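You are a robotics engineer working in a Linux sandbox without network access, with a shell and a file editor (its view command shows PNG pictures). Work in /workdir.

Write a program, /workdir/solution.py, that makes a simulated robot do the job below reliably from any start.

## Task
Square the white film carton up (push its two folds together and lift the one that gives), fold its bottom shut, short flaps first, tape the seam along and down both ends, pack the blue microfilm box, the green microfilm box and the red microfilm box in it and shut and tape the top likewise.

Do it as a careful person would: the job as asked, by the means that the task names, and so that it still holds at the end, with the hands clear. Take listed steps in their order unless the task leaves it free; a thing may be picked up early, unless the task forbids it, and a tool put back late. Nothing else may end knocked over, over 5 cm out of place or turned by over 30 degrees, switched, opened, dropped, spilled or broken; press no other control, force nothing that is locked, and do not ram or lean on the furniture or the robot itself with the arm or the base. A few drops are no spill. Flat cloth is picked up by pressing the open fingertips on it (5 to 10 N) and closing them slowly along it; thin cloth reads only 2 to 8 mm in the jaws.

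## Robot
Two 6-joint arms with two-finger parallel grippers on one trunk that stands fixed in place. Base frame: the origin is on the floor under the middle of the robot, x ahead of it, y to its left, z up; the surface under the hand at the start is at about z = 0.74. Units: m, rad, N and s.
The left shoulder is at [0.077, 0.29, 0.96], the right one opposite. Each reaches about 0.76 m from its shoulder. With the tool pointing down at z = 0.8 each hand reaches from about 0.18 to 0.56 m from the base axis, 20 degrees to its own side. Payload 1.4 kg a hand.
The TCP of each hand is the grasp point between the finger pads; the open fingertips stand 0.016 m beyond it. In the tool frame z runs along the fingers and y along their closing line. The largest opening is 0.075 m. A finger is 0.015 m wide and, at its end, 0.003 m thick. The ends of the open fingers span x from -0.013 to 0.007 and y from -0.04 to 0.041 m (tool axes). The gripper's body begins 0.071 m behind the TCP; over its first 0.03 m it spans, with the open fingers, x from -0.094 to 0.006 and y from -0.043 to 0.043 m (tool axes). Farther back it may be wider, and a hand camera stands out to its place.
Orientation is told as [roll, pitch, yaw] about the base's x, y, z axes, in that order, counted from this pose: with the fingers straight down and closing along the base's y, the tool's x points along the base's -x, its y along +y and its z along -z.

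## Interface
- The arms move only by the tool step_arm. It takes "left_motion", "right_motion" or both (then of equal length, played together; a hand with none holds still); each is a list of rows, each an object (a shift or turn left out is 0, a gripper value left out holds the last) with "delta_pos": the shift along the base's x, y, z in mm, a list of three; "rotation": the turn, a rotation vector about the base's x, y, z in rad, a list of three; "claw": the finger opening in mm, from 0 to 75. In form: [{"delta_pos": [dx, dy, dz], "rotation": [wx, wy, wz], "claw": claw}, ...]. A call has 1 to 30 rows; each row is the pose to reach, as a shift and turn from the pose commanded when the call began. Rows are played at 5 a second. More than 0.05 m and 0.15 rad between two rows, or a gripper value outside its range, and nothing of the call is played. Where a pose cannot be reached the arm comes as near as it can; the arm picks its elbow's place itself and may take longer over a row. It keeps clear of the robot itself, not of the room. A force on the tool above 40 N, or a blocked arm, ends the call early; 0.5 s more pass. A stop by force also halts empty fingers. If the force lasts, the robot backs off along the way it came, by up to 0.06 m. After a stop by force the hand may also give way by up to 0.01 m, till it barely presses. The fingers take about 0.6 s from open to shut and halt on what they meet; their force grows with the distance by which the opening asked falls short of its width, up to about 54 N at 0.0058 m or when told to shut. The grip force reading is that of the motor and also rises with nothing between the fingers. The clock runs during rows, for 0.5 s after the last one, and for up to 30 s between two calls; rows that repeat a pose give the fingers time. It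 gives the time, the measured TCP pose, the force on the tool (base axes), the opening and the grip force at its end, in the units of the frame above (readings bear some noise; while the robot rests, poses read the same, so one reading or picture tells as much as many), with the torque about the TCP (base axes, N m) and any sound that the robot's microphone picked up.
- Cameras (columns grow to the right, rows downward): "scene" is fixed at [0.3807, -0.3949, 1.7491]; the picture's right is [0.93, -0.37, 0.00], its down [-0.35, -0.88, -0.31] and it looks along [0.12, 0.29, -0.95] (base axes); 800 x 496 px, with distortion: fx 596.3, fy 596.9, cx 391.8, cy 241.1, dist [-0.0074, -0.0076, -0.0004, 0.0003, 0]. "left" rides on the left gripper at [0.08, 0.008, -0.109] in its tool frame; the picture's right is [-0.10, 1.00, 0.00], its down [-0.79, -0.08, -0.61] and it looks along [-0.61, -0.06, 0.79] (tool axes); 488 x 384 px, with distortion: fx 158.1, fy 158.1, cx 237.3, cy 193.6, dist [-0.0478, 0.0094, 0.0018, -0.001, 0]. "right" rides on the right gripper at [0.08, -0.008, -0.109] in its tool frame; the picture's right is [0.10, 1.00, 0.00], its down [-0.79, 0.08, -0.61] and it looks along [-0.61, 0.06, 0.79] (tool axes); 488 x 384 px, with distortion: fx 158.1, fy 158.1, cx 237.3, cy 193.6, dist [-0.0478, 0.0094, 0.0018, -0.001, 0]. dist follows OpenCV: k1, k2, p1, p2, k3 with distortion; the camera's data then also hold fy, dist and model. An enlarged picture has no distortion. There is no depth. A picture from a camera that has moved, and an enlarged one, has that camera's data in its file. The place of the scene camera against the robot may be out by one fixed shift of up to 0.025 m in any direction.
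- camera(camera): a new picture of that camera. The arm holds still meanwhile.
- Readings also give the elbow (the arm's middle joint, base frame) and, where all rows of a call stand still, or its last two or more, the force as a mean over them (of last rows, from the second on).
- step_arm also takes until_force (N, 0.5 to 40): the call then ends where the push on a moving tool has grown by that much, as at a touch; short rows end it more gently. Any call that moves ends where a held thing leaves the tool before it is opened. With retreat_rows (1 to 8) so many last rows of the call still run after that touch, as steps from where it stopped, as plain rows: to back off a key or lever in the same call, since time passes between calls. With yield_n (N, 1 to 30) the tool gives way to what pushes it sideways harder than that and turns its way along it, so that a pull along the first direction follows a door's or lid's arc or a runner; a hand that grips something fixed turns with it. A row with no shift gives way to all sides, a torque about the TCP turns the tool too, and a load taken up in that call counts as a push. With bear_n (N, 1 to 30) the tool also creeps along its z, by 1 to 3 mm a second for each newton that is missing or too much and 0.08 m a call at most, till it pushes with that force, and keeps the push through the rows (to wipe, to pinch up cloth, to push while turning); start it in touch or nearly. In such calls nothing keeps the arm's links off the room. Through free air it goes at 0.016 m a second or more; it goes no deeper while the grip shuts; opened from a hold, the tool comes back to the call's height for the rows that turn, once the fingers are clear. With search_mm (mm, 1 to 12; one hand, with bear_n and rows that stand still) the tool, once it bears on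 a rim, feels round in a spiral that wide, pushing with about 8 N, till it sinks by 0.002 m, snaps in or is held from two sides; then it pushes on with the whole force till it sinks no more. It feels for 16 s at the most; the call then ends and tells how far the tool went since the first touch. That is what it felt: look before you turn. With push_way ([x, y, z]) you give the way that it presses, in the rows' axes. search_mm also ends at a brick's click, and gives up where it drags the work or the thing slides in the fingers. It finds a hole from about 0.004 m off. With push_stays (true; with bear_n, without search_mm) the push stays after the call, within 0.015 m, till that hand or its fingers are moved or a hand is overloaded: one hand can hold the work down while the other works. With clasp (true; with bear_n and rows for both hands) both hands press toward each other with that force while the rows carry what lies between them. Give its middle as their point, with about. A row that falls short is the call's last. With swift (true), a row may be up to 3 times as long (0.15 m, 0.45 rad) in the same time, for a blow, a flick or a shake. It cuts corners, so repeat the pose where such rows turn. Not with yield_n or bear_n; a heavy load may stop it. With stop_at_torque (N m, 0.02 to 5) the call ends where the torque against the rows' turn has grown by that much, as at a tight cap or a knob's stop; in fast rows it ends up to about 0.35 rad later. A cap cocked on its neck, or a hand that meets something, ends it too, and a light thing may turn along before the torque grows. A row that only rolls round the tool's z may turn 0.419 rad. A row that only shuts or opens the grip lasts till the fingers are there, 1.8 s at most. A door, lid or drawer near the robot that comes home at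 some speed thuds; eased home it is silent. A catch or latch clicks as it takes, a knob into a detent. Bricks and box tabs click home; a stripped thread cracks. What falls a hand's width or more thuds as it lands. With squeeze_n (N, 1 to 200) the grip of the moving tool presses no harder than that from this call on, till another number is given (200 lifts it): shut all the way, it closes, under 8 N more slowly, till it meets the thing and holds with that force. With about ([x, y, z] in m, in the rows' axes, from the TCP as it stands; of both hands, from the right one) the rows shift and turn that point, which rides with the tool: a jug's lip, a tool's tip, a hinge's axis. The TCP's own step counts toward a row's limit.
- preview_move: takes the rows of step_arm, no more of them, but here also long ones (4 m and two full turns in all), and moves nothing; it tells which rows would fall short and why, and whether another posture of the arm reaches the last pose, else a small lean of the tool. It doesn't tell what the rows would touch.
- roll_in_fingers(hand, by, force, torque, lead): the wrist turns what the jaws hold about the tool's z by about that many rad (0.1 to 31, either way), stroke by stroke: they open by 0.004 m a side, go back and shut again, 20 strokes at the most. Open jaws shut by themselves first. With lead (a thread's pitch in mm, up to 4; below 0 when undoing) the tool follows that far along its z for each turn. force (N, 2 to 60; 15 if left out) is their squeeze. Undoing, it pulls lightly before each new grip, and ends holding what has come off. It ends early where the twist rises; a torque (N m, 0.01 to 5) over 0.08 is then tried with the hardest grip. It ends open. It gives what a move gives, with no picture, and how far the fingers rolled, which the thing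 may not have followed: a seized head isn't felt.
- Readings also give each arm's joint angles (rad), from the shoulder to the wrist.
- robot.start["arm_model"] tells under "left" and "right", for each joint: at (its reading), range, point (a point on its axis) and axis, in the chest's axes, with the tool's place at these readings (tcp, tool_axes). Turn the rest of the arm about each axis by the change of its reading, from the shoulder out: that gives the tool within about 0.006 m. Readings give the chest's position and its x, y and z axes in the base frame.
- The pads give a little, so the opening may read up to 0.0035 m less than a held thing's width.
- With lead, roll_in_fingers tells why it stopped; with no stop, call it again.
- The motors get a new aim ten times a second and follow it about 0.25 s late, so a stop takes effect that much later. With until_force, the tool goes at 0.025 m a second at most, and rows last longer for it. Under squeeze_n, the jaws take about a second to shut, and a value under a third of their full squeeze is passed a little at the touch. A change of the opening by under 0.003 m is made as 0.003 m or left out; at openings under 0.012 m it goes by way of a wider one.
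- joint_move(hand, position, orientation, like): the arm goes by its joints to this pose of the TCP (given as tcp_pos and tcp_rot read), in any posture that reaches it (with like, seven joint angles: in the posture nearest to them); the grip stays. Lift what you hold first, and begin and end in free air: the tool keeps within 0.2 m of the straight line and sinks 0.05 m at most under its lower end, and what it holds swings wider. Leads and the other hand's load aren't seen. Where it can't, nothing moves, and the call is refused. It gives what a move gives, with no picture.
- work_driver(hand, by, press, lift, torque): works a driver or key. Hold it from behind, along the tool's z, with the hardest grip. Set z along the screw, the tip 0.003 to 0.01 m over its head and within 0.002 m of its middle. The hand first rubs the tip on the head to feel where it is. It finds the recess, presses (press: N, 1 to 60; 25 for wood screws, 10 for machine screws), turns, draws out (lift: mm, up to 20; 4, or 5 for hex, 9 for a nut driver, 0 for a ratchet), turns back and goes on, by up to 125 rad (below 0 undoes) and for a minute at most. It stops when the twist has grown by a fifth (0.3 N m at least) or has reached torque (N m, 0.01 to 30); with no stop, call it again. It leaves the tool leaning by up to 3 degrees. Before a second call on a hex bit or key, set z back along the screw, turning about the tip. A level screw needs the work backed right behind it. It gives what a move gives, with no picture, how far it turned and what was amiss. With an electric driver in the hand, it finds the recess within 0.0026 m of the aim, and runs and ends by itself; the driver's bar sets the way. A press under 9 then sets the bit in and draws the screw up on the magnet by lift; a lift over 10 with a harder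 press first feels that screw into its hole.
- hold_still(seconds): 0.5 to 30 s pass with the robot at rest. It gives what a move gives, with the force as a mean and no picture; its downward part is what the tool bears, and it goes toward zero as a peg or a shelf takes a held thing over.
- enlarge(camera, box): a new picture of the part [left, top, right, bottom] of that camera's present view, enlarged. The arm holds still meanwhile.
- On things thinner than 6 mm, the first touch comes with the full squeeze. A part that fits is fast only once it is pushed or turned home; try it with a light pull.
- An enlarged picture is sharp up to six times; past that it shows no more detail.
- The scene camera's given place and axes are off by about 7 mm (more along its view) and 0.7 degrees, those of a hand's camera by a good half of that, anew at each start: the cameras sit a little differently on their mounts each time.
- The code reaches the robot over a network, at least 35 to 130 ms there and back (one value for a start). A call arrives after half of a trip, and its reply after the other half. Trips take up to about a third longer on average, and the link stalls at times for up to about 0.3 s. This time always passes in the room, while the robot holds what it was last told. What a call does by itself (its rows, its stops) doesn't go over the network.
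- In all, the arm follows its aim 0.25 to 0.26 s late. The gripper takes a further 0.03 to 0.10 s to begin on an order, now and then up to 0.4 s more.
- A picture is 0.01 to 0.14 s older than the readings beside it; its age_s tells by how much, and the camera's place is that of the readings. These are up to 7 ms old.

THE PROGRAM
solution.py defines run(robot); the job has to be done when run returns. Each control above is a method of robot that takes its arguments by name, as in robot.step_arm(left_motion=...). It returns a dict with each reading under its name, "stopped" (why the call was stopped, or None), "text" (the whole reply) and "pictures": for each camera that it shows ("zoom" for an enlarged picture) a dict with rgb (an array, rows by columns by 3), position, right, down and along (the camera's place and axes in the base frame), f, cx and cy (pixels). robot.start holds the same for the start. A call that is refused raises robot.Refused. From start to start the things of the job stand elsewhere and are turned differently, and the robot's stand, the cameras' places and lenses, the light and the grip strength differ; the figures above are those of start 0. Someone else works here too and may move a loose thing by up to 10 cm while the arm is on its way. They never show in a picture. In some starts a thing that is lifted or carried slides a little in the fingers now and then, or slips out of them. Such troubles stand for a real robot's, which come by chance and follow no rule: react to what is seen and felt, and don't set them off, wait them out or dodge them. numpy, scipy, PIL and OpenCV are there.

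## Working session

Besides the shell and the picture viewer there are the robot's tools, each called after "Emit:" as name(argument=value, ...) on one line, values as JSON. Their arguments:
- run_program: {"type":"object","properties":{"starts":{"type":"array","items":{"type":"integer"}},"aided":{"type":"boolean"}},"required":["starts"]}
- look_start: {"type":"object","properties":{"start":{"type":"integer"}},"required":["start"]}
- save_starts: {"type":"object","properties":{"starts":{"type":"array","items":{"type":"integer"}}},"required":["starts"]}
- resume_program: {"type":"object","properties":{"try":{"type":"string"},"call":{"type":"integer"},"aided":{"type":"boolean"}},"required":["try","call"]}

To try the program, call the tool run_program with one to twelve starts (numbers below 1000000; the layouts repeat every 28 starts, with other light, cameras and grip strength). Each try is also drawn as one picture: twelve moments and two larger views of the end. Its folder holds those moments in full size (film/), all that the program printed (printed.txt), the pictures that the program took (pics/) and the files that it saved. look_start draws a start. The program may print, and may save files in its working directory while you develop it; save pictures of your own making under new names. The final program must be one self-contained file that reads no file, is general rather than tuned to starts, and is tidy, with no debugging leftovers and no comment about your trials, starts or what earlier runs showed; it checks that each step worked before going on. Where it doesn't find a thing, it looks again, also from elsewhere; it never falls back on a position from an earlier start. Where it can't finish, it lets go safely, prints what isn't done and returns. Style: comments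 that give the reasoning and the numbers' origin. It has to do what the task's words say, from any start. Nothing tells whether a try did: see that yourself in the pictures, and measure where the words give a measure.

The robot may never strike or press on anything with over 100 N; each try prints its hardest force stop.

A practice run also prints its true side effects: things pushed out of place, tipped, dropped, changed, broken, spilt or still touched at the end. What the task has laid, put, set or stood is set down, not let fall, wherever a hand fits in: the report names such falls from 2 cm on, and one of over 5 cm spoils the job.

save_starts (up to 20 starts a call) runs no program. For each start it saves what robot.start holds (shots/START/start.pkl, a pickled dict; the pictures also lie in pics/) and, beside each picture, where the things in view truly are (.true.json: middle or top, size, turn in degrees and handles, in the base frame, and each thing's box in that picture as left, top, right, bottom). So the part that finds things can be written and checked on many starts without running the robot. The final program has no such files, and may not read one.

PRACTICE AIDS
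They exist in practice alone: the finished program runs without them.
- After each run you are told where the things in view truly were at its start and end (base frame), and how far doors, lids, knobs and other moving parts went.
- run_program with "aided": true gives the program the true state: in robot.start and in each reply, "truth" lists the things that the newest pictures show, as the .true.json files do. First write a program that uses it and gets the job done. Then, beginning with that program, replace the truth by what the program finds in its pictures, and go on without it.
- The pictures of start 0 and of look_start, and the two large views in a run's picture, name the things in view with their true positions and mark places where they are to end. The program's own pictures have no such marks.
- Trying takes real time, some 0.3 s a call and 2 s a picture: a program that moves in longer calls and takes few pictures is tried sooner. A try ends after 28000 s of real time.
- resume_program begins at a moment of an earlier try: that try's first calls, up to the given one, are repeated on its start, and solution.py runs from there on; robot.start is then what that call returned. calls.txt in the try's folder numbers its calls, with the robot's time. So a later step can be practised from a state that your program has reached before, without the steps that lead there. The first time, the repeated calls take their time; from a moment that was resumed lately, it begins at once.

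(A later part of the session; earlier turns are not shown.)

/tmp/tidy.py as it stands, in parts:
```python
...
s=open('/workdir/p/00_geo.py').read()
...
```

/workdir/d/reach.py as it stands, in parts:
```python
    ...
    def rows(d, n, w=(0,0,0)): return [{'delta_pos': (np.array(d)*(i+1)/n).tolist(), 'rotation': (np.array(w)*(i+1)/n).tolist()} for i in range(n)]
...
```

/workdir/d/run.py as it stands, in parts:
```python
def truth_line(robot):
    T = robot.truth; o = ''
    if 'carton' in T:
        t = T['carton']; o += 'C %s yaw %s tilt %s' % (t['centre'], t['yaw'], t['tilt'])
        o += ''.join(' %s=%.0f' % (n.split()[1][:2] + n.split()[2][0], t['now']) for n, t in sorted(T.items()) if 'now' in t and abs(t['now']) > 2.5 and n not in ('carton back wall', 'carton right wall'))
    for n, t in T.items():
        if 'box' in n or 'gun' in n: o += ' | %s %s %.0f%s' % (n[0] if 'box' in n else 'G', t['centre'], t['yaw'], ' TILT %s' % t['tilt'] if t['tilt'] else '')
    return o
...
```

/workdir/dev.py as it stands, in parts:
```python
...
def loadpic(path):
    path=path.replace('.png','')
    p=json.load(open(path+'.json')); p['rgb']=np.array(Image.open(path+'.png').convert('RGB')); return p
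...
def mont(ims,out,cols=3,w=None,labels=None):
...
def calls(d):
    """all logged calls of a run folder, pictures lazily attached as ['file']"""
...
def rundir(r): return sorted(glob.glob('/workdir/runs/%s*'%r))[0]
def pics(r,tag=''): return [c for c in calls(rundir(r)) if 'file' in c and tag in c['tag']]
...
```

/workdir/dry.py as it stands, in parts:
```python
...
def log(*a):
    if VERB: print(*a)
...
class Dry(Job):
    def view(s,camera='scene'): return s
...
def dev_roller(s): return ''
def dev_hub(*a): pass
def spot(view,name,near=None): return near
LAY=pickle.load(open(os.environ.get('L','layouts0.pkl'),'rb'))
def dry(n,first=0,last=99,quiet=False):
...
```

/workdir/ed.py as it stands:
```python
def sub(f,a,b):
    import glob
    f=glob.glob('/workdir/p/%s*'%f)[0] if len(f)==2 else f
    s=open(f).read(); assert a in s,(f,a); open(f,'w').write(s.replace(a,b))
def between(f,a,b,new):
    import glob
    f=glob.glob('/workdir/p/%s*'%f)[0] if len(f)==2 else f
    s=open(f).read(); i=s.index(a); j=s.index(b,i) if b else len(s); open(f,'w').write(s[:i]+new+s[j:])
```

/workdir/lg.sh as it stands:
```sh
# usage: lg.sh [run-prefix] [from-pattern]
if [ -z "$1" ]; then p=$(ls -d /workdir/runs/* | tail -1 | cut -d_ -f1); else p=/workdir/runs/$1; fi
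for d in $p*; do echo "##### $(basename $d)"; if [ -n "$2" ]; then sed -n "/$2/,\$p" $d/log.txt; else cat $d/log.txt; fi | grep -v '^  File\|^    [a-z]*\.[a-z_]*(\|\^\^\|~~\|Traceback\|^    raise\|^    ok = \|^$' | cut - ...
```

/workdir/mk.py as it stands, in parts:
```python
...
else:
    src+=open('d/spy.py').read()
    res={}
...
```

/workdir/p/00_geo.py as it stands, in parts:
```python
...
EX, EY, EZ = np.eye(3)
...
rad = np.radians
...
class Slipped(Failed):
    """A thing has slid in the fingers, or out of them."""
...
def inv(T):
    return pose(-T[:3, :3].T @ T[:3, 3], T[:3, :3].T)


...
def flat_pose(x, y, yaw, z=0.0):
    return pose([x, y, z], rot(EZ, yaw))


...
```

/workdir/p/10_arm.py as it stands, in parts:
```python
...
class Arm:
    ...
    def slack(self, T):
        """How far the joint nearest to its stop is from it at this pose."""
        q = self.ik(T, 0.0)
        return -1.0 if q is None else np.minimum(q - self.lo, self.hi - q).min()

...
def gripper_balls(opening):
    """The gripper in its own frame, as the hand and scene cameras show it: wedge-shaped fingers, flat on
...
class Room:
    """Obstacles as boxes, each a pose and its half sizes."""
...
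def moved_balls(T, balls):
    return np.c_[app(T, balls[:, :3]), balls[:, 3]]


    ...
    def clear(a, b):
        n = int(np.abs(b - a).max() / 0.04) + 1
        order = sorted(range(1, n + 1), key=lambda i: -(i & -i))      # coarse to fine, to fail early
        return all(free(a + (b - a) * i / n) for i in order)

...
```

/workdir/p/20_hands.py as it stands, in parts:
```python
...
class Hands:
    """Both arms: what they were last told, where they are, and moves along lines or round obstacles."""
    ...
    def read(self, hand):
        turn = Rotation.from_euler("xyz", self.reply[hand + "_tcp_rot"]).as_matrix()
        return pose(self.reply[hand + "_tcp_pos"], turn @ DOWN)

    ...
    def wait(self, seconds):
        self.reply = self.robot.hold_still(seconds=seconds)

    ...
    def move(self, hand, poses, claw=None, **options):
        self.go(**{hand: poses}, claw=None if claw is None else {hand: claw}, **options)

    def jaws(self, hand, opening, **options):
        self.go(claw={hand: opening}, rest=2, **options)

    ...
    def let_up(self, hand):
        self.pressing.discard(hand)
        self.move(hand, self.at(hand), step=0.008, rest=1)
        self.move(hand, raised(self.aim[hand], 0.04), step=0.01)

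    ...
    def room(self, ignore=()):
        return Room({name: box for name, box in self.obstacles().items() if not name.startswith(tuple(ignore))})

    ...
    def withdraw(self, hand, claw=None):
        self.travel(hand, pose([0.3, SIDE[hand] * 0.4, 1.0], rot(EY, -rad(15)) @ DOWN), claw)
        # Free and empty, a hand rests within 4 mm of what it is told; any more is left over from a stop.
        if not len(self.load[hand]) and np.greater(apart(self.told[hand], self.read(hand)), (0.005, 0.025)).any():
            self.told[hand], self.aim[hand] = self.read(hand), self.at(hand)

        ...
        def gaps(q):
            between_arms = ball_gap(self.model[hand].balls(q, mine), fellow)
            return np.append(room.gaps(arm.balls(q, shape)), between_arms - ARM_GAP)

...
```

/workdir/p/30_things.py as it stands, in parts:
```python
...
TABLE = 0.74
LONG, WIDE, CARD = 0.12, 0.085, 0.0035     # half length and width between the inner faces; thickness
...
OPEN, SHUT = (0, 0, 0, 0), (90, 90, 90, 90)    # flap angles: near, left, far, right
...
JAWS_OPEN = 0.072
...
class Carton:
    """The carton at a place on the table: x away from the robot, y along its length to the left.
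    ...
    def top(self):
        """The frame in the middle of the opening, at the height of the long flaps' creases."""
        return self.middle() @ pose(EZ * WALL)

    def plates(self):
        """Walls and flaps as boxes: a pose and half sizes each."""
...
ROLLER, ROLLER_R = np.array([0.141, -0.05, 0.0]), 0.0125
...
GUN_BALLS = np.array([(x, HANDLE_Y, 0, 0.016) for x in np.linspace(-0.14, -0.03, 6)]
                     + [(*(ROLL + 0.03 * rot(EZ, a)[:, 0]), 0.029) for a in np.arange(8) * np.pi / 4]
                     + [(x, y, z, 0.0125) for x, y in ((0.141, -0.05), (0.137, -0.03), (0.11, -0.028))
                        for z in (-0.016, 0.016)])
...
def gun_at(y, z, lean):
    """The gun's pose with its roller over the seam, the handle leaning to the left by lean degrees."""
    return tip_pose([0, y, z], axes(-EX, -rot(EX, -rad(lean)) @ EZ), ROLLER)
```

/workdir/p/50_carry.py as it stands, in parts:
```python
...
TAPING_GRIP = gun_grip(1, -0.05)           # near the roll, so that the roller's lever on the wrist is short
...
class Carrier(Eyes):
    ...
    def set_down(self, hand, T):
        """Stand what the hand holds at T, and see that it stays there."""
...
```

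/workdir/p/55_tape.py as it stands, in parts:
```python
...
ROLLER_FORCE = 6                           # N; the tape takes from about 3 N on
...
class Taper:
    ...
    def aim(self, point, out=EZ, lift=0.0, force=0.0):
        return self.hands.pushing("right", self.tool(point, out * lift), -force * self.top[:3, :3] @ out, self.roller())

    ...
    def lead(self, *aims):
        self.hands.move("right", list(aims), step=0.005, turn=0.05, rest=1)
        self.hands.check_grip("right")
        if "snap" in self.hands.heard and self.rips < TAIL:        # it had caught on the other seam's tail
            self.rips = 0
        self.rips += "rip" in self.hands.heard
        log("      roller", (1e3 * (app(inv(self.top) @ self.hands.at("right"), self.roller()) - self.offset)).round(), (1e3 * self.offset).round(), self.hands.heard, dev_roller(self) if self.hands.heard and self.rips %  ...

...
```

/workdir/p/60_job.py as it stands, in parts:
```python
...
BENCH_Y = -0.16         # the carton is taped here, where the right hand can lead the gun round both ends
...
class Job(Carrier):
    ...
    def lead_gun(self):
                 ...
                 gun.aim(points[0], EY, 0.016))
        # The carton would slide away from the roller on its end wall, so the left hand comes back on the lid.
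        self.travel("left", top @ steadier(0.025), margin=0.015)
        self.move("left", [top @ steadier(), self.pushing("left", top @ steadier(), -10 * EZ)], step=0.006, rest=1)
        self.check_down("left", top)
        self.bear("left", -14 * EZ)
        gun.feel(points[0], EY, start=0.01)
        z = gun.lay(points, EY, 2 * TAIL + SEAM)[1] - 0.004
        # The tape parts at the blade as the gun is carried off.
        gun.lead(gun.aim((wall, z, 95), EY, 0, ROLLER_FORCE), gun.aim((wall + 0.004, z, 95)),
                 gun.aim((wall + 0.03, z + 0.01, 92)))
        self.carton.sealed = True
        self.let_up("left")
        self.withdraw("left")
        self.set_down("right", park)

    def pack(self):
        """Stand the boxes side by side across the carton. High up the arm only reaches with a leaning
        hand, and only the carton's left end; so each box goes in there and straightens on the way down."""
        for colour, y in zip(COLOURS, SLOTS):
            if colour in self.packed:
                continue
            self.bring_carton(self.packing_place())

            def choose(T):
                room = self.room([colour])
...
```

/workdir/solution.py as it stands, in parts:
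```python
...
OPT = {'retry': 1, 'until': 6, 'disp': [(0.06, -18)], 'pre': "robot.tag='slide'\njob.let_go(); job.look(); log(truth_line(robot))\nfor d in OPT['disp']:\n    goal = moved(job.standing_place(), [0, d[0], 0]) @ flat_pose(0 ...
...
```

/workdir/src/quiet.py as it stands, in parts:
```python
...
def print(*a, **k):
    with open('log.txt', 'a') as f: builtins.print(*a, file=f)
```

Emit:
resume_program(try="107_start164", call=242, aided=true)

```text
start 164: the program ran to its end; ended at 803 s after 138 calls; force stops 0; side effects: none; picture: runs/112_start164/film.png
truly, at the start (base frame, m): white film carton middle [0.408, -0.156, 0.742], turned -94.0 degrees; blue microfilm box middle [0.303, 0.185, 0.789], turned 11.0 degrees; white film carton inside top [0.356, -0.152, 0.828], turned -94.0 degrees; green microfilm box middle [0.463, 0.15, 0.789], turned -100.0 degrees; red microfilm box middle [0.475, 0.054, 0.789], turned 5.0 degrees; white film carton left bottom flap middle [0.314, -0.113, 0.749], turned to 0.0 degrees (shut 90.0, open 0.0); white film carton front bottom flap middle [0.307, -0.148, 0.742], turned to 0.0 degrees (shut 90.0, open 0.0); white film carton left wall middle [0.411, -0.121, 0.749], turned to 2.0 degrees (shut 90.0, open 0.0); white film carton back bottom flap middle [0.294, -0.317, 0.752], turned to 0.0 degrees (shut 90.0, open 0.0); white film carton left top flap middle [0.508, -0.128, 0.749], turned to 0.0 degrees (shut 90.0, open 0.0); white film carton front top flap middle [0.509, -0.164, 0.742], turned to 0.0 degrees (shut 90.0, open 0.0); white film carton back wall middle [0.395, -0.325, 0.752], turned to 178.0 degrees (shut 90.0, open 0.0); white film carton back top flap middle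 [0.496, -0.333, 0.752], turned to 0.0 degrees (shut 90.0, open 0.0)
truly, at the end (base frame, m): white film carton middle [0.397, -0.182, 0.884], turned -87.0 degrees; blue microfilm box middle [0.297, 0.341, 0.789], turned -91.0 degrees; white film carton inside top [0.484, -0.178, 0.936], turned -87.0 degrees; green microfilm box middle [0.381, 0.337, 0.789], turned -92.0 degrees; red microfilm box middle [0.465, 0.333, 0.789], turned -92.0 degrees; white film carton right wall middle [0.49, -0.3, 0.884], turned to 89.7 degrees (shut 90.0, open 0.0); white film carton right bottom flap middle [0.488, -0.256, 0.938], turned to 90.0 degrees (shut 90.0, open 0.0); white film carton front bottom flap middle [0.44, -0.18, 0.942], turned to 90.3 degrees (shut 90.0, open 0.0); white film carton right top flap middle [0.49, -0.3, 0.787], turned to -0.0 degrees (shut 90.0, open 0.0); white film carton front top flap middle [0.397, -0.182, 0.783], turned to 0.0 degrees (shut 90.0, open 0.0); white film carton back bottom flap middle [0.528, -0.176, 0.942], turned to 90.2 degrees (shut 90.0, open 0.0); white film carton left bottom flap middle [0.48, -0.099, 0.938], turned to 90.0 degrees (shut 90.0, open 0.0); white film carton back wall middle [0.571, -0.174, 0.884], turned to 90.3 degrees (shut 90.0, open 0.0); white film carton left wall middle [0.478, -0.056, 0.884], turned to 89.7 degrees (shut 90.0, open 0.0)
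truly, parts that move: white film carton left bottom flap turns from 90 (shut) to 0 (open) degrees: 0 at the start, 0 to 90 on the way, 90 at the end; white film carton front bottom flap turns from 90 (shut) to 0 (open) degrees: 0 at the start, 0 to 90.3 on the way, 90.3 at the end; white film carton left wall turns from 90 (shut) to 0 (open) degrees: 2 at the start, 2 to 89.8 on the way, 89.7 at the end; white film carton back bottom flap turns from 90 (shut) to 0 (open) degrees: 0 at the start, 0 to 90.3 on the way, 90.2 at the end; white film carton left top flap turns from 90 (shut) to 0 (open) degrees: 0 at the start, 0 to 0 on the way, 0 at the end; white film carton front top flap turns from 90 (shut) to 0 (open) degrees: 0 at the start, -0.4 to 0.7 on the way, 0 at the end; white film carton back wall turns from 90 (shut) to 0 (open) degrees: 178 at the start, 90.2 to 178 on the way, 90.3 at the end; white film carton back top flap turns from 90 (shut) to 0 (open) degrees: 0 at the start, 0 to 1.5 on the way, 1.2 at the end
Trouble with taping the bottom: what the hand carried has slipped out of the fingers.
ok t=803
```

```bash
cd /workdir && sh lg.sh 112 | grep -v "side \|roller\|heard" | cut -c1-130 | head -50
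```

```text
##### 112_start164
    carton [ 0.448 -0.154  0.022] 90.0 True 0.77 0.05
C [0.354, -0.167, 0.884] yaw -90.0 tilt 90 bab=53 frb=52 leb=88 lew=89 rib=88 | b [0.297, 0.341, 0.789] -91 | g [0.381, 0.337, 0.7
    check 0.0 0.0 0
wanted [ 0.46  -0.102 -0.227]
    carton [ 0.478 -0.107 -0.227] 90.0 True 0.68 0.03
C [0.388, -0.1, 0.884] yaw -104.0 tilt 90 bab=53 frb=52 leb=88 lew=89 rib=88 | b [0.297, 0.341, 0.789] -91 | g [0.381, 0.337, 0.78
== 6 taping the bottom t=564 cpu=1
    check 0.0 0.0 0
    carton [ 0.488 -0.156  0.097] 90.0 True 0.67 0.03
    carton [ 0.488 -0.156  0.097] 90.0 True 0.67 0.03
    check 0.002 0.0 41
    flap 0.0028
    flap 0.0028
    down right [ 0.029 -0.079 -0.   ]
    down left [0.005 0.09  0.001]
    carton [ 0.49  -0.156  0.097] 90.0 True 0.52 0.0
    down left [ 0.003  0.092 -0.001]
    take gun [ 0.36  -0.67   0.524] [ 0.359 -0.667  0.535]
    width 0.0218
    slip [ 0. -0. -0.] 
    check 0.0 0.0 0
    slip [ 2. -0.  5.] 
    slip [ 1. -0.  4.] 
    felt 
    slip [ 1. -0.  3.] 
    felt 
    down left [-0.021  0.062  0.002]
    slip [ 1. -0.  3.] 
    felt 
      797.2 STOP stopped in row 15 (right hand): the held thing left the tool; the commanded pose is now the measured one
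    TROUBLE taping the bottom what the hand carried has slipped out of the fingers
    carton [ 0.49  -0.162  0.092] 90.0 True 0.79 0.0
    carton [ 0.49  -0.162  0.092] 90.0 True 0.79 0.0
    covered 1.0
    C [0.397, -0.182, 0.884] yaw -87.0 tilt 90 bab=90 frb=90 leb=90 lew=90 rib=90 | b [0.297, 0.341, 0.789] -91 | g [0.381, 0.337,
```

```bash
cd /workdir && tail -12 runs/112*/log.txt | cut -c1-330; cat > t27.py <<'EOF'
exec(open('dev.py').read())
C=calls(rundir('112'))
for c in C[-16:]:
    r=c['reply']; print(round(c['t'],1),c['name'],np.array(r['right_tcp_pos']),np.degrees(r['right_joint angles']).round(),r['right_width'],r.get('heard',''),c['truth'].get('red tape gun',{}).get('centre'))
EOF
python3 t27.py
```

```text
      roller [  1. 135. -27.] [ 4. -8. -5.]  
      774.5 heard: rip
      roller [  2. 135. -34.] [ 4. -8. -5.] rip 
      roller [  1. 166. -31.] [ 4. -9. -5.]  
      793.3 heard: snap
      797.2 heard: thud
      797.2 STOP stopped in row 15 (right hand): the held thing left the tool; the commanded pose is now the measured one
    TROUBLE taping the bottom what the hand carried has slipped out of the fingers
    carton [ 0.49  -0.162  0.092] 90.0 True 0.79 0.0
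    carton [ 0.49  -0.162  0.092] 90.0 True 0.79 0.0
    covered 1.0
    C [0.397, -0.182, 0.884] yaw -87.0 tilt 90 bab=90 frb=90 leb=90 lew=90 rib=90 | b [0.297, 0.341, 0.789] -91 | g [0.381, 0.337, 0.789] -92 | r [0.465, 0.333, 0.789] -92 | G [0.708, -0.591, 0.789] 169 TILT 90
772.1 step_arm [0.494 0.153 0.927] [  61.   67.    0.   69.  -43.  146. -100.] 0.0218 rip [0.467, 0.106, 0.952]
773.3 step_arm [0.494 0.152 0.919] [  61.   68.    0.   69.  -44.  146. -100.] 0.0218 rip [0.467, 0.105, 0.944]
774.5 step_arm [0.494 0.151 0.912] [  61.   69.    0.   69.  -45.  146. -100.] 0.0218 rip [0.467, 0.104, 0.937]
777.9 step_arm [0.491 0.179 0.927] [ 63.  72.   0.  58. -37. 148. -97.] 0.0218 rip [0.466, 0.127, 0.948]
779.7 step_arm [0.491 0.179 0.926] [ 63.  72.   0.  58. -37. 148. -97.] 0.0218 rip [0.466, 0.126, 0.948]
781.1 step_arm [0.491 0.179 0.926] [ 63.  72.   0.  58. -37. 148. -97.] 0.0218 rip [0.466, 0.126, 0.948]
786.2 step_arm [0.491 0.179 0.926] [ 63.  72.   0.  58. -37. 148. -97.] 0.0218 rip [0.466, 0.127, 0.948]
793.3 step_arm [ 0.658 -0.29   1.251] [ 15.  36.   0.  54. -16. 139. -47.] 0.0218 snap [0.617, -0.318, 1.221]
797.2 step_arm [ 0.62  -0.593  0.984] [-23.  46.   0.  58.  20. 113.  12.] 0.0 thud [0.708, -0.591, 0.789]
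797.2 camera [ 0.62  -0.593  0.984] [-23.  46.   0.  58.  20. 113.  12.] 0.0 thud [0.708, -0.591, 0.789]
798.2 step_arm [ 0.62  -0.593  0.984] [-23.  46.   0.  58.  20. 113.  12.] 0.0 thud [0.708, -0.591, 0.789]
801.3 step_arm [ 0.29  -0.404  1.001] [-25.  -6.   0. 104.  70.  82. -26.] 0.0 thud [0.708, -0.591, 0.789]
802.1 step_arm [ 0.289 -0.404  1.001] [-25.  -6.   0. 104.  71.  82. -27.] 0.0 thud [0.708, -0.591, 0.789]
803.0 step_arm [ 0.289 -0.404  1.001] [-25.  -6.   0. 104.  71.  82. -27.] 0.0 thud [0.708, -0.591, 0.789]
803.0 camera [ 0.289 -0.404  1.001] [-25.  -6.   0. 104.  71.  82. -27.] 0.0 thud [0.708, -0.591, 0.789]
803.0 camera [ 0.289 -0.404  1.001] [-25.  -6.   0. 104.  71.  82. -27.] 0.0 thud [0.708, -0.591, 0.789]
```

View /workdir/runs/112_start164/film.png

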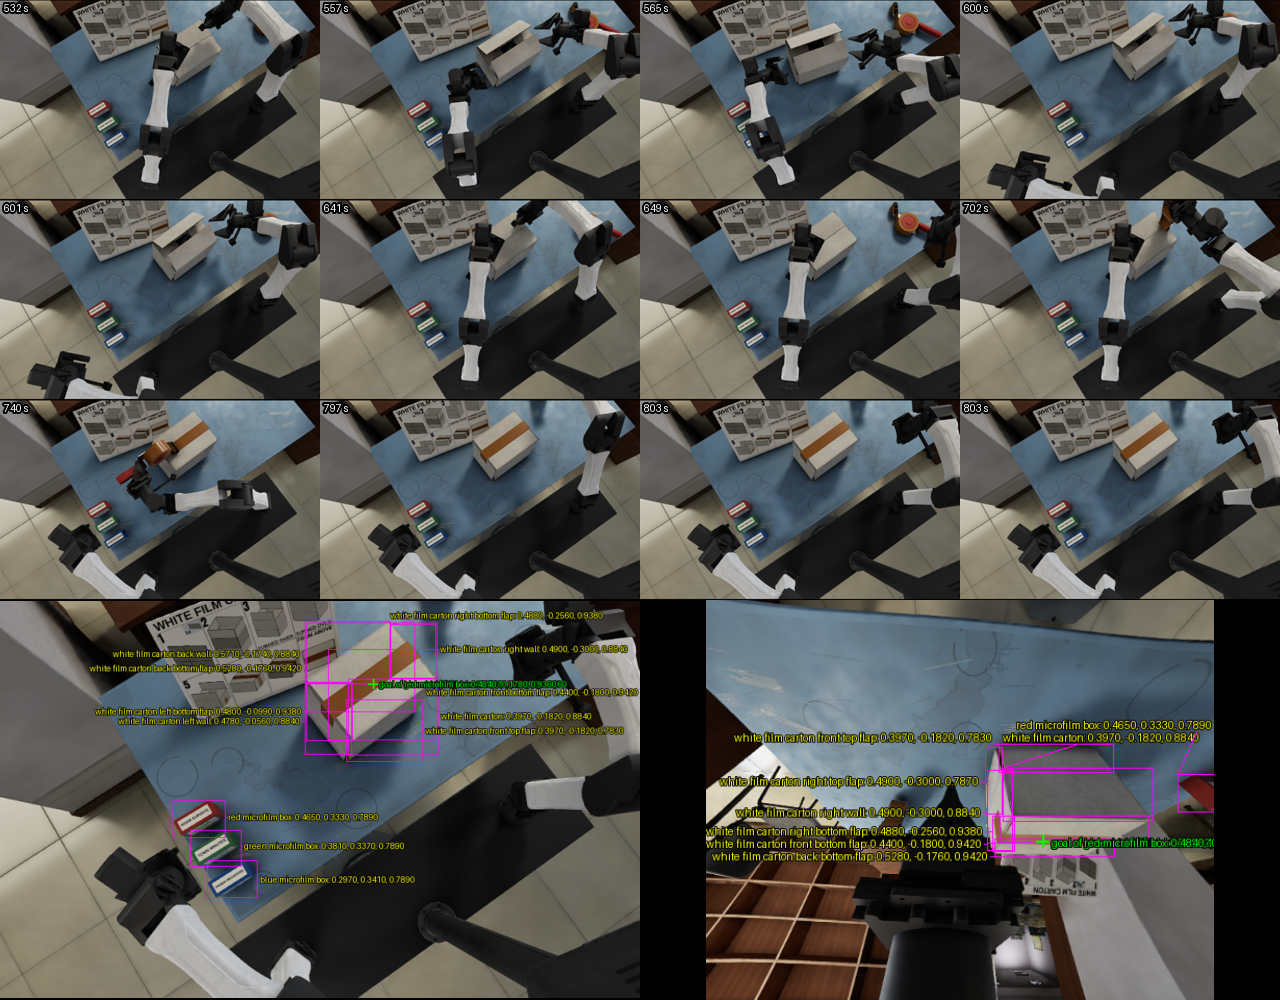

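```bash
cd /workdir && cat > t28.py <<'EOF'
import sys; args=sys.argv[1:]; __name__='x'
exec(open('dry.py').read())
TR=[]
_p=Hands.play
def play(s,rows,claw,options):
    if 'right' in s.held and 'right' in rows[0] and s.__dict__.get('_tr'):
        for r in rows: TR.append((s._tr,r['right']@inv(s.held['right'][1]),r['right']))
    return _p(s,rows,claw,options)
Hands.play=play
_t=Hands.travel; N=[0]
def travel(s,hand,goal,*a,**k):
    N[0]+=1; s._tr=N[0] if hand=='right' else 0
    try: _t(s,hand,goal,*a,**k)
    finally: s._tr=0
Hands.travel=travel
for n in args:
    TR.clear(); j=dry(int(n),99)
    sh=A['right'].point[0]
    for k,g in itertools.groupby(TR,key=lambda t:t[0]):
        g=list(g); P=np.array([t[1][:3,3] for t in g]); d=np.hypot(*(P-sh)[:,:2].T)
        print(n,'rows',len(g),'len %.2f'%np.linalg.norm(np.diff(P,axis=0),axis=1).sum(),'zmax %.2f dmax %.2f'%(P[:,2].max(),d.max()),' '.join('(%.2f %.2f %.2f)'%tuple(p) for p in P[np.linspace(0,len(P)-1,7).astype(int)]))
EOF
python3 t28.py 24 3 10
```

```text
24 rows 10 len 0.11 zmax 0.81 dmax 0.48 (0.39 -0.56 0.81) (0.39 -0.58 0.81) (0.39 -0.60 0.81) (0.39 -0.61 0.81) (0.38 -0.64 0.81) (0.38 -0.65 0.81) (0.37 -0.67 0.81)
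24 rows 21 len 0.34 zmax 1.02 dmax 0.49 (0.38 -0.66 0.82) (0.42 -0.64 0.85) (0.45 -0.61 0.88) (0.47 -0.56 0.92) (0.48 -0.53 0.95) (0.49 -0.49 0.98) (0.48 -0.43 1.02)
24 rows 73 len 1.47 zmax 1.28 dmax 0.70 (0.44 0.14 1.00) (0.64 0.08 0.99) (0.67 -0.12 1.15) (0.60 -0.31 1.27) (0.64 -0.51 1.10) (0.49 -0.63 0.94) (0.36 -0.67 0.81)
24 rows 26 len 0.31 zmax 0.94 dmax 0.50 (0.38 -0.66 0.81) (0.42 -0.64 0.82) (0.45 -0.61 0.83) (0.47 -0.57 0.85) (0.49 -0.53 0.87) (0.49 -0.49 0.90) (0.48 -0.43 0.94)
24 rows 66 len 1.59 zmax 1.39 dmax 0.67 (0.44 0.14 0.93) (0.57 0.04 1.07) (0.63 -0.14 1.24) (0.61 -0.31 1.38) (0.70 -0.50 1.15) (0.56 -0.65 0.91) (0.36 -0.67 0.81)
24 rows 10 len 0.11 zmax 0.81 dmax 0.47 (0.37 -0.66 0.81) (0.38 -0.65 0.81) (0.38 -0.63 0.81) (0.39 -0.61 0.81) (0.39 -0.59 0.81) (0.39 -0.58 0.81) (0.39 -0.55 0.81)
3 rows 10 len 0.19 zmax 0.81 dmax 0.48 (0.44 -0.50 0.80) (0.43 -0.52 0.81) (0.43 -0.56 0.81) (0.42 -0.58 0.81) (0.40 -0.62 0.81) (0.39 -0.63 0.81) (0.36 -0.67 0.80)
3 rows 21 len 0.34 zmax 1.02 dmax 0.50 (0.38 -0.66 0.82) (0.42 -0.64 0.85) (0.45 -0.61 0.88) (0.47 -0.56 0.92) (0.48 -0.53 0.95) (0.49 -0.49 0.98) (0.48 -0.43 1.02)
3 rows 67 len 1.41 zmax 1.24 dmax 0.69 (0.44 0.14 1.00) (0.58 0.13 1.05) (0.64 -0.04 1.22) (0.74 -0.24 1.13) (0.69 -0.47 0.95) (0.50 -0.59 0.87) (0.37 -0.67 0.81)
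3 rows 26 len 0.31 zmax 0.94 dmax 0.50 (0.38 -0.66 0.81) (0.42 -0.64 0.82) (0.45 -0.61 0.83) (0.47 -0.57 0.85) (0.49 -0.53 0.87) (0.49 -0.49 0.90) (0.48 -0.43 0.94)
3 rows 64 len 1.36 zmax 1.18 dmax 0.69 (0.44 0.14 0.93) (0.58 0.06 1.05) (0.69 -0.09 1.18) (0.75 -0.33 1.12) (0.62 -0.54 1.04) (0.50 -0.62 0.94) (0.37 -0.67 0.81)
3 rows 10 len 0.19 zmax 0.81 dmax 0.47 (0.38 -0.65 0.80) (0.39 -0.63 0.81) (0.41 -0.60 0.81) (0.42 -0.58 0.81) (0.43 -0.54 0.81) (0.43 -0.52 0.81) (0.43 -0.47 0.80)
10 rows 9 len 0.18 zmax 0.81 dmax 0.56 (0.54 -0.60 0.81) (0.52 -0.61 0.80) (0.50 -0.62 0.80) (0.46 -0.64 0.80) (0.44 -0.65 0.80) (0.42 -0.66 0.81) (0.37 -0.67 0.81)
10 rows 21 len 0.34 zmax 1.02 dmax 0.50 (0.39 -0.66 0.82) (0.42 -0.64 0.85) (0.45 -0.61 0.88) (0.48 -0.56 0.92) (0.49 -0.53 0.95) (0.49 -0.49 0.98) (0.48 -0.43 1.02)
10 rows 62 len 1.18 zmax 1.02 dmax 0.70 (0.45 0.15 1.00) (0.63 0.10 1.01) (0.73 -0.11 0.98) (0.72 -0.30 0.94) (0.65 -0.46 0.91) (0.51 -0.58 0.87) (0.37 -0.67 0.81)
10 rows 26 len 0.31 zmax 0.94 dmax 0.50 (0.39 -0.66 0.81) (0.43 -0.64 0.82) (0.46 -0.61 0.83) (0.48 -0.57 0.85) (0.49 -0.53 0.87) (0.49 -0.49 0.90) (0.48 -0.43 0.94)
10 rows 61 len 1.34 zmax 1.18 dmax 0.71 (0.44 0.14 0.93) (0.59 0.06 1.05) (0.68 -0.07 1.18) (0.77 -0.29 1.04) (0.67 -0.50 0.90) (0.50 -0.60 0.85) (0.37 -0.67 0.81)
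10 rows 9 len 0.18 zmax 0.81 dmax 0.56 (0.40 -0.66 0.81) (0.42 -0.65 0.81) (0.44 -0.65 0.81) (0.48 -0.63 0.81) (0.49 -0.62 0.81) (0.51 -0.61 0.81) (0.55 -0.58 0.81)
```

```bash
cd /workdir && cat > e2.py <<'EOF'
from ed import *
sub('60','''        # The tape parts at the blade as the gun is carried off.
        gun.lead(gun.aim((wall, z, 95), EY, 0, ROLLER_FORCE), gun.aim((wall + 0.004, z, 95)),
                 gun.aim((wall + 0.03, z + 0.01, 92)))
        self.carton.sealed = True
        self.let_up("left")
        self.withdraw("left")
        self.set_down("right", park)
''','''        gun.lead(gun.aim((wall, z, 95), EY, 0, ROLLER_FORCE), gun.aim((wall + 0.004, z, 95)),
                 gun.aim((wall + 0.03, z + 0.01, 92)))
        self.carton.sealed = True
        self.let_up("left")
        self.withdraw("left")
        # The tape parts at the blade as the gun is carried off. That goes back the way it came, 30 mm clear of
        # the carton; a way round it would be at arm's length, and twice as long.
        way = [(wall + 0.03, lid + 0.02, 85), (0.07, lid + 0.03, 70), (0.02, lid + 0.03, 45), (-0.03, lid + 0.03, 15),
               (-wall - 0.05, lid + 0.03, -10), (-wall - 0.06, -0.02, -20)]
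        for k, point in enumerate(way):  #D
            self.move("right", gun.aim(point), step=0.025); log("    back", point, self.heard, self.reply["right_ft_force"])  #D
            dev_drop(self, k)  #D
        way = way[-1:]  #D
        self.move("right", [gun.aim(point) for point in way], step=0.025)
        self.set_down("right", park)
''')
open('d/spy.py','a').write('''def dev_drop(job, k):
    if OPT.get('drop') == k:
        del OPT['drop']; job.jaws('right', JAWS_OPEN); job.wait(2); job.view(); job.view('right'); log('    DROPPED', truth_line(job.robot)); raise Slipped('dropped')
''')
sub('dry.py','def dev_hub(*a): pass','def dev_hub(*a): pass\ndef dev_drop(*a): pass')
EOF
python3 e2.py; python3 t28.py 24 3 10; cat > t29.py <<'EOF'
exec(open('dev.py').read())
wall, lid = LONG + CARD + ROLLER_R, CARD + ROLLER_R
way = [(wall+0.03,-0.04,92),(wall + 0.03, lid + 0.02, 85), (0.07, lid + 0.03, 70), (0.02, lid + 0.03, 45), (-0.03, lid + 0.03, 15),(-wall - 0.05, lid + 0.03, -10), (-wall - 0.06, -0.02, -20)]
for lower in (OPEN,SHUT):
  for x,a in ((0.45,5),(0.45,0),(0.49,5),(0.49,1),(0.42,0),(0.42,10)):
    c=Carton(flat_pose(x,BENCH_Y,rad(a),TABLE),True,lower=lower,upper=SHUT); top=c.top(); room=Room(c.plates())
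    out=[]
    for p,q in zip(way,way[1:]):
        Ts=[between(top@gun_at(*p)@TAPING_GRIP,top@gun_at(*q)@TAPING_GRIP,f) for f in (0.25,0.5,0.75,1)]
        out.append('%3d/%3d'%(np.degrees(min(A['right'].slack(T) for T in Ts)),1e3*min(room.gaps(np.vstack([moved_balls(T@inv(TAPING_GRIP),GUN_BALLS),moved_balls(T,gripper_balls(0.022))])).min() for T in Ts)))
    print(lower[0],x,a,*out)
EOF
python3 t29.py
```

```text
24 rows 10 len 0.11 zmax 0.81 dmax 0.48 (0.39 -0.56 0.81) (0.39 -0.58 0.81) (0.39 -0.60 0.81) (0.39 -0.61 0.81) (0.38 -0.64 0.81) (0.38 -0.65 0.81) (0.37 -0.67 0.81)
24 rows 21 len 0.34 zmax 1.02 dmax 0.49 (0.38 -0.66 0.82) (0.42 -0.64 0.85) (0.45 -0.61 0.88) (0.47 -0.56 0.92) (0.48 -0.53 0.95) (0.49 -0.49 0.98) (0.48 -0.43 1.02)
24 rows 20 len 0.37 zmax 1.08 dmax 0.50 (0.49 -0.47 1.08) (0.49 -0.51 1.04) (0.48 -0.54 0.99) (0.47 -0.58 0.95) (0.45 -0.61 0.91) (0.42 -0.64 0.87) (0.36 -0.67 0.81)
24 rows 26 len 0.31 zmax 0.94 dmax 0.50 (0.38 -0.66 0.81) (0.42 -0.64 0.82) (0.45 -0.61 0.83) (0.47 -0.57 0.85) (0.49 -0.53 0.87) (0.49 -0.49 0.90) (0.48 -0.43 0.94)
24 rows 22 len 0.32 zmax 1.00 dmax 0.50 (0.49 -0.46 1.00) (0.49 -0.50 0.97) (0.48 -0.55 0.93) (0.47 -0.58 0.90) (0.44 -0.62 0.87) (0.41 -0.64 0.84) (0.36 -0.67 0.81)
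24 rows 10 len 0.11 zmax 0.81 dmax 0.47 (0.37 -0.66 0.81) (0.38 -0.65 0.81) (0.38 -0.63 0.81) (0.39 -0.61 0.81) (0.39 -0.59 0.81) (0.39 -0.58 0.81) (0.39 -0.55 0.81)
3 rows 10 len 0.19 zmax 0.81 dmax 0.48 (0.44 -0.50 0.80) (0.43 -0.52 0.81) (0.43 -0.56 0.81) (0.42 -0.58 0.81) (0.40 -0.62 0.81) (0.39 -0.63 0.81) (0.36 -0.67 0.80)
3 rows 21 len 0.34 zmax 1.02 dmax 0.50 (0.38 -0.66 0.82) (0.42 -0.64 0.85) (0.45 -0.61 0.88) (0.47 -0.56 0.92) (0.48 -0.53 0.95) (0.49 -0.49 0.98) (0.48 -0.43 1.02)
3 rows 20 len 0.37 zmax 1.08 dmax 0.50 (0.49 -0.47 1.08) (0.49 -0.51 1.04) (0.48 -0.54 1.00) (0.47 -0.58 0.95) (0.45 -0.61 0.91) (0.42 -0.64 0.87) (0.37 -0.67 0.81)
3 rows 26 len 0.31 zmax 0.94 dmax 0.50 (0.38 -0.66 0.81) (0.42 -0.64 0.82) (0.45 -0.61 0.83) (0.47 -0.57 0.85) (0.49 -0.53 0.87) (0.49 -0.49 0.90) (0.48 -0.43 0.94)
3 rows 22 len 0.32 zmax 1.00 dmax 0.50 (0.49 -0.46 1.00) (0.49 -0.50 0.97) (0.48 -0.55 0.93) (0.47 -0.58 0.90) (0.44 -0.62 0.87) (0.41 -0.64 0.84) (0.37 -0.67 0.81)
3 rows 10 len 0.19 zmax 0.81 dmax 0.47 (0.38 -0.65 0.80) (0.39 -0.63 0.81) (0.41 -0.60 0.81) (0.42 -0.58 0.81) (0.43 -0.54 0.81) (0.43 -0.52 0.81) (0.43 -0.47 0.80)
10 rows 9 len 0.18 zmax 0.81 dmax 0.56 (0.54 -0.60 0.81) (0.52 -0.61 0.80) (0.50 -0.62 0.80) (0.46 -0.64 0.80) (0.44 -0.65 0.80) (0.42 -0.66 0.81) (0.37 -0.67 0.81)
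10 rows 21 len 0.34 zmax 1.02 dmax 0.50 (0.39 -0.66 0.82) (0.42 -0.64 0.85) (0.45 -0.61 0.88) (0.48 -0.56 0.92) (0.49 -0.53 0.95) (0.49 -0.49 0.98) (0.48 -0.43 1.02)
10 rows 20 len 0.37 zmax 1.08 dmax 0.50 (0.49 -0.47 1.08) (0.49 -0.50 1.04) (0.48 -0.54 1.00) (0.47 -0.58 0.96) (0.45 -0.61 0.91) (0.42 -0.64 0.87) (0.37 -0.67 0.81)
10 rows 26 len 0.31 zmax 0.94 dmax 0.50 (0.39 -0.66 0.81) (0.43 -0.64 0.82) (0.46 -0.61 0.83) (0.48 -0.57 0.85) (0.49 -0.53 0.87) (0.49 -0.49 0.90) (0.48 -0.43 0.94)
10 rows 22 len 0.32 zmax 1.00 dmax 0.50 (0.49 -0.46 1.00) (0.49 -0.50 0.97) (0.48 -0.55 0.93) (0.47 -0.58 0.90) (0.45 -0.62 0.87) (0.42 -0.64 0.84) (0.37 -0.67 0.81)
10 rows 9 len 0.18 zmax 0.81 dmax 0.56 (0.40 -0.66 0.81) (0.42 -0.65 0.81) (0.44 -0.65 0.81) (0.48 -0.63 0.81) (0.49 -0.62 0.81) (0.51 -0.61 0.81) (0.55 -0.58 0.81)
0 0.45 5  23/ 29  25/ 24  32/ 26  44/ 23  51/ 25  46/ 56
0 0.45 0  21/ 29  22/ 24  28/ 26  39/ 23  50/ 25  40/ 56
0 0.49 5  27/ 29  28/ 24  36/ 26  49/ 23  58/ 25  51/ 56
0 0.49 1  25/ 29  26/ 24  33/ 26  45/ 23  56/ 25  48/ 56
0 0.42 0  18/ 29  19/ 24  25/ 26  35/ 23  46/ 25  36/ 56
0 0.42 10  22/ 29  24/ 24  32/ 26  46/ 23  48/ 25  41/ 56
90 0.45 5  23/ 29  25/ 24  32/ 26  38/ 23  34/ 25  31/ 56
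90 0.45 0  21/ 29  22/ 24  28/ 26  39/ 23  32/ 25  29/ 56
90 0.49 5  27/ 29  28/ 24  36/ 26  45/ 23  41/ 25  32/ 56
90 0.49 1  23/ 29  26/ 24  33/ 26  45/ 23  39/ 25  31/ 56
90 0.42 0  18/ 29  19/ 24  25/ 26  35/ 23  28/ 25  24/ 56
90 0.42 10  22/ 29  24/ 24  32/ 26  33/ 23  31/ 25  31/ 56
```

```bash
cd /workdir && RES="107_start164 6;107_start165 12;107_start165 6" OPT="{'retry':1,'until':7,'drop':3}" python3 mk.py
```

```text
resume 107_start164 call 242 taping the bottom 535.8 535.8
resume 107_start165 call 472 taping the top 1016.4 1016.4
resume 107_start165 call 232 taping the bottom 511.6 511.6
```

Emit:
resume_program(try="107_start164", call=242, aided=true)

```text
start 164: the program ran to its end; ended at 812 s after 188 calls; force stops 0; side effects: none; picture: runs/113_start164/film.png
truly, at the start (base frame, m): white film carton middle [0.408, -0.156, 0.742], turned -94.0 degrees; blue microfilm box middle [0.303, 0.185, 0.789], turned 11.0 degrees; white film carton inside top [0.356, -0.152, 0.828], turned -94.0 degrees; green microfilm box middle [0.463, 0.15, 0.789], turned -100.0 degrees; red microfilm box middle [0.475, 0.054, 0.789], turned 5.0 degrees; white film carton left bottom flap middle [0.314, -0.113, 0.749], turned to 0.0 degrees (shut 90.0, open 0.0); white film carton front bottom flap middle [0.307, -0.148, 0.742], turned to 0.0 degrees (shut 90.0, open 0.0); white film carton left wall middle [0.411, -0.121, 0.749], turned to 2.0 degrees (shut 90.0, open 0.0); white film carton back bottom flap middle [0.294, -0.317, 0.752], turned to 0.0 degrees (shut 90.0, open 0.0); white film carton left top flap middle [0.508, -0.128, 0.749], turned to 0.0 degrees (shut 90.0, open 0.0); white film carton front top flap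 middle [0.509, -0.164, 0.742], turned to 0.0 degrees (shut 90.0, open 0.0); white film carton back wall middle [0.395, -0.325, 0.752], turned to 178.0 degrees (shut 90.0, open 0.0); white film carton back top flap middle [0.496, -0.333, 0.752], turned to 0.0 degrees (shut 90.0, open 0.0)
truly, at the end (base frame, m): white film carton middle [0.357, -0.168, 0.884], turned -91.0 degrees; blue microfilm box middle [0.297, 0.341, 0.789], turned -91.0 degrees; white film carton inside top [0.444, -0.168, 0.936], turned -91.0 degrees; green microfilm box middle [0.381, 0.337, 0.789], turned -92.0 degrees; red microfilm box middle [0.465, 0.333, 0.789], turned -92.0 degrees
truly, parts that move: white film carton left bottom flap turns from 90 (shut) to 0 (open) degrees: 0 at the start, 0 to 91.3 on the way, 91.3 at the end; white film carton front bottom flap turns from 90 (shut) to 0 (open) degrees: 0 at the start, 0 to 90.4 on the way, 90.4 at the end; white film carton left wall turns from 90 (shut) to 0 (open) degrees: 2 at the start, 2 to 88.3 on the way, 88.3 at the end; white film carton back bottom flap turns from 90 (shut) to 0 (open) degrees: 0 at the start, 0 to 90.4 on the way, 90.4 at the end; white film carton left top flap turns from 90 (shut) to 0 (open) degrees: 0 at the start, 0 to 0 on the way, 0 at the end; white film carton front top flap turns from 90 (shut) to 0 (open) degrees: 0 at the start, 0 to 1.1 on the way, 1.1 at the end; white film carton back wall turns from 90 (shut) to 0 (open) degrees: 178 at the start, 91.7 to 178 on the way, 91.7 at the end; white film carton back top flap turns from 90 (shut) to 0 (open) degrees: 0 at the start, 0 to 0 on the way, 0 at the end
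Trouble with taping the bottom: dropped.
Trouble with laying the tape gun aside: the tape gun is not to be seen.
Trouble with laying the tape gun aside: the tape gun is not to be seen.
Trouble with laying the tape gun aside: the tape gun is not to be seen.
Trouble with laying the tape gun aside: the tape gun is not to be seen.
Trouble with laying the tape gun aside: the tape gun is not to be seen.
```

```bash
cd /workdir && sh lg.sh 113 | sed -n '/back (/,$p' | grep -v "side -1" | cut -c1-300 | head -50
```

```text
    back (0.166, 0.036000000000000004, 85)  [6.2, 9.9, -6.1]
      674.7 heard: snap
    back (0.07, 0.046, 70) snap [-1.5, -1.5, -3.0]
    back (0.02, 0.046, 45)  [2.1, 4.3, -4.3]
    back (-0.03, 0.046, 15)  [3.2, 1.5, -4.1]
      679.7 heard: rip, snap
    DROPPED C [0.357, -0.168, 0.884] yaw -91.0 tilt 90 bab=90 frb=90 leb=91 lew=88 rib=92 | b [0.297, 0.341, 0.789] -91 | g [0.381, 0.337, 0.789] -92 | r [0.465, 0.333, 0.789] -92 | G [0.45, -0.117, 0.993] 47 TILT 90
    TROUBLE taping the bottom dropped
    landed 0.0 [-1.0, 0.9, 1.4]
      side 1.0 [ 0.4 -1. ] [ 0.431 -0.62   0.334]
    set gun [ 0.359 -0.668  0.534] False
    carton [ 0.451 -0.157  0.022] 90.0 True 0.82 0.0
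    carton [ 0.451 -0.157  0.022] 90.0 True 0.82 0.0
    covered 0.9130434782608695
    C [0.357, -0.168, 0.884] yaw -91.0 tilt 90 bab=90 frb=90 leb=91 lew=88 rib=92 | b [0.297, 0.341, 0.789] -91 | g [0.381, 0.337, 0.789] -92 | r [0.465, 0.333, 0.789] -92 | G [0.45, -0.117, 0.993] 47 TILT 90
== 7 laying the tape gun aside t=716 cpu=4
    TROUBLE laying the tape gun aside the tape gun is not to be seen
    carton [ 0.451 -0.157  0.022] 90.0 True 0.82 0.0
    TROUBLE laying the tape gun aside the tape gun is not to be seen
    carton [ 0.451 -0.157  0.022] 90.0 True 0.82 0.0
    TROUBLE laying the tape gun aside the tape gun is not to be seen
    carton [ 0.451 -0.157  0.022] 90.0 True 0.82 0.0
    TROUBLE laying the tape gun aside the tape gun is not to be seen
    carton [ 0.451 -0.157  0.022] 90.0 True 0.82 0.0
    TROUBLE laying the tape gun aside the tape gun is not to be seen
    C [0.357, -0.168, 0.884] yaw -91.0 tilt 90 bab=90 frb=90 leb=91 lew=88 rib=92 | b [0.297, 0.341, 0.789] -91 | g [0.381, 0.337, 0.789] -92 | r [0.465, 0.333, 0.789] -92 | G [0.45, -0.117, 0.993] 47 TILT 90
```

```bash
cd /workdir && python3 - <<'EOF'
exec(open('dev.py').read())
P=[c for c in pics('113') if c['t']>679]
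S=[c for c in P if c['file'].endswith('scene.png')]
mont([loadpic(S[0]['file'])['rgb'][0:330,330:800],loadpic(S[3]['file'])['rgb'][0:330,330:800]],'a.jpg',2,700)
EOF
```

```text
(no output)
```

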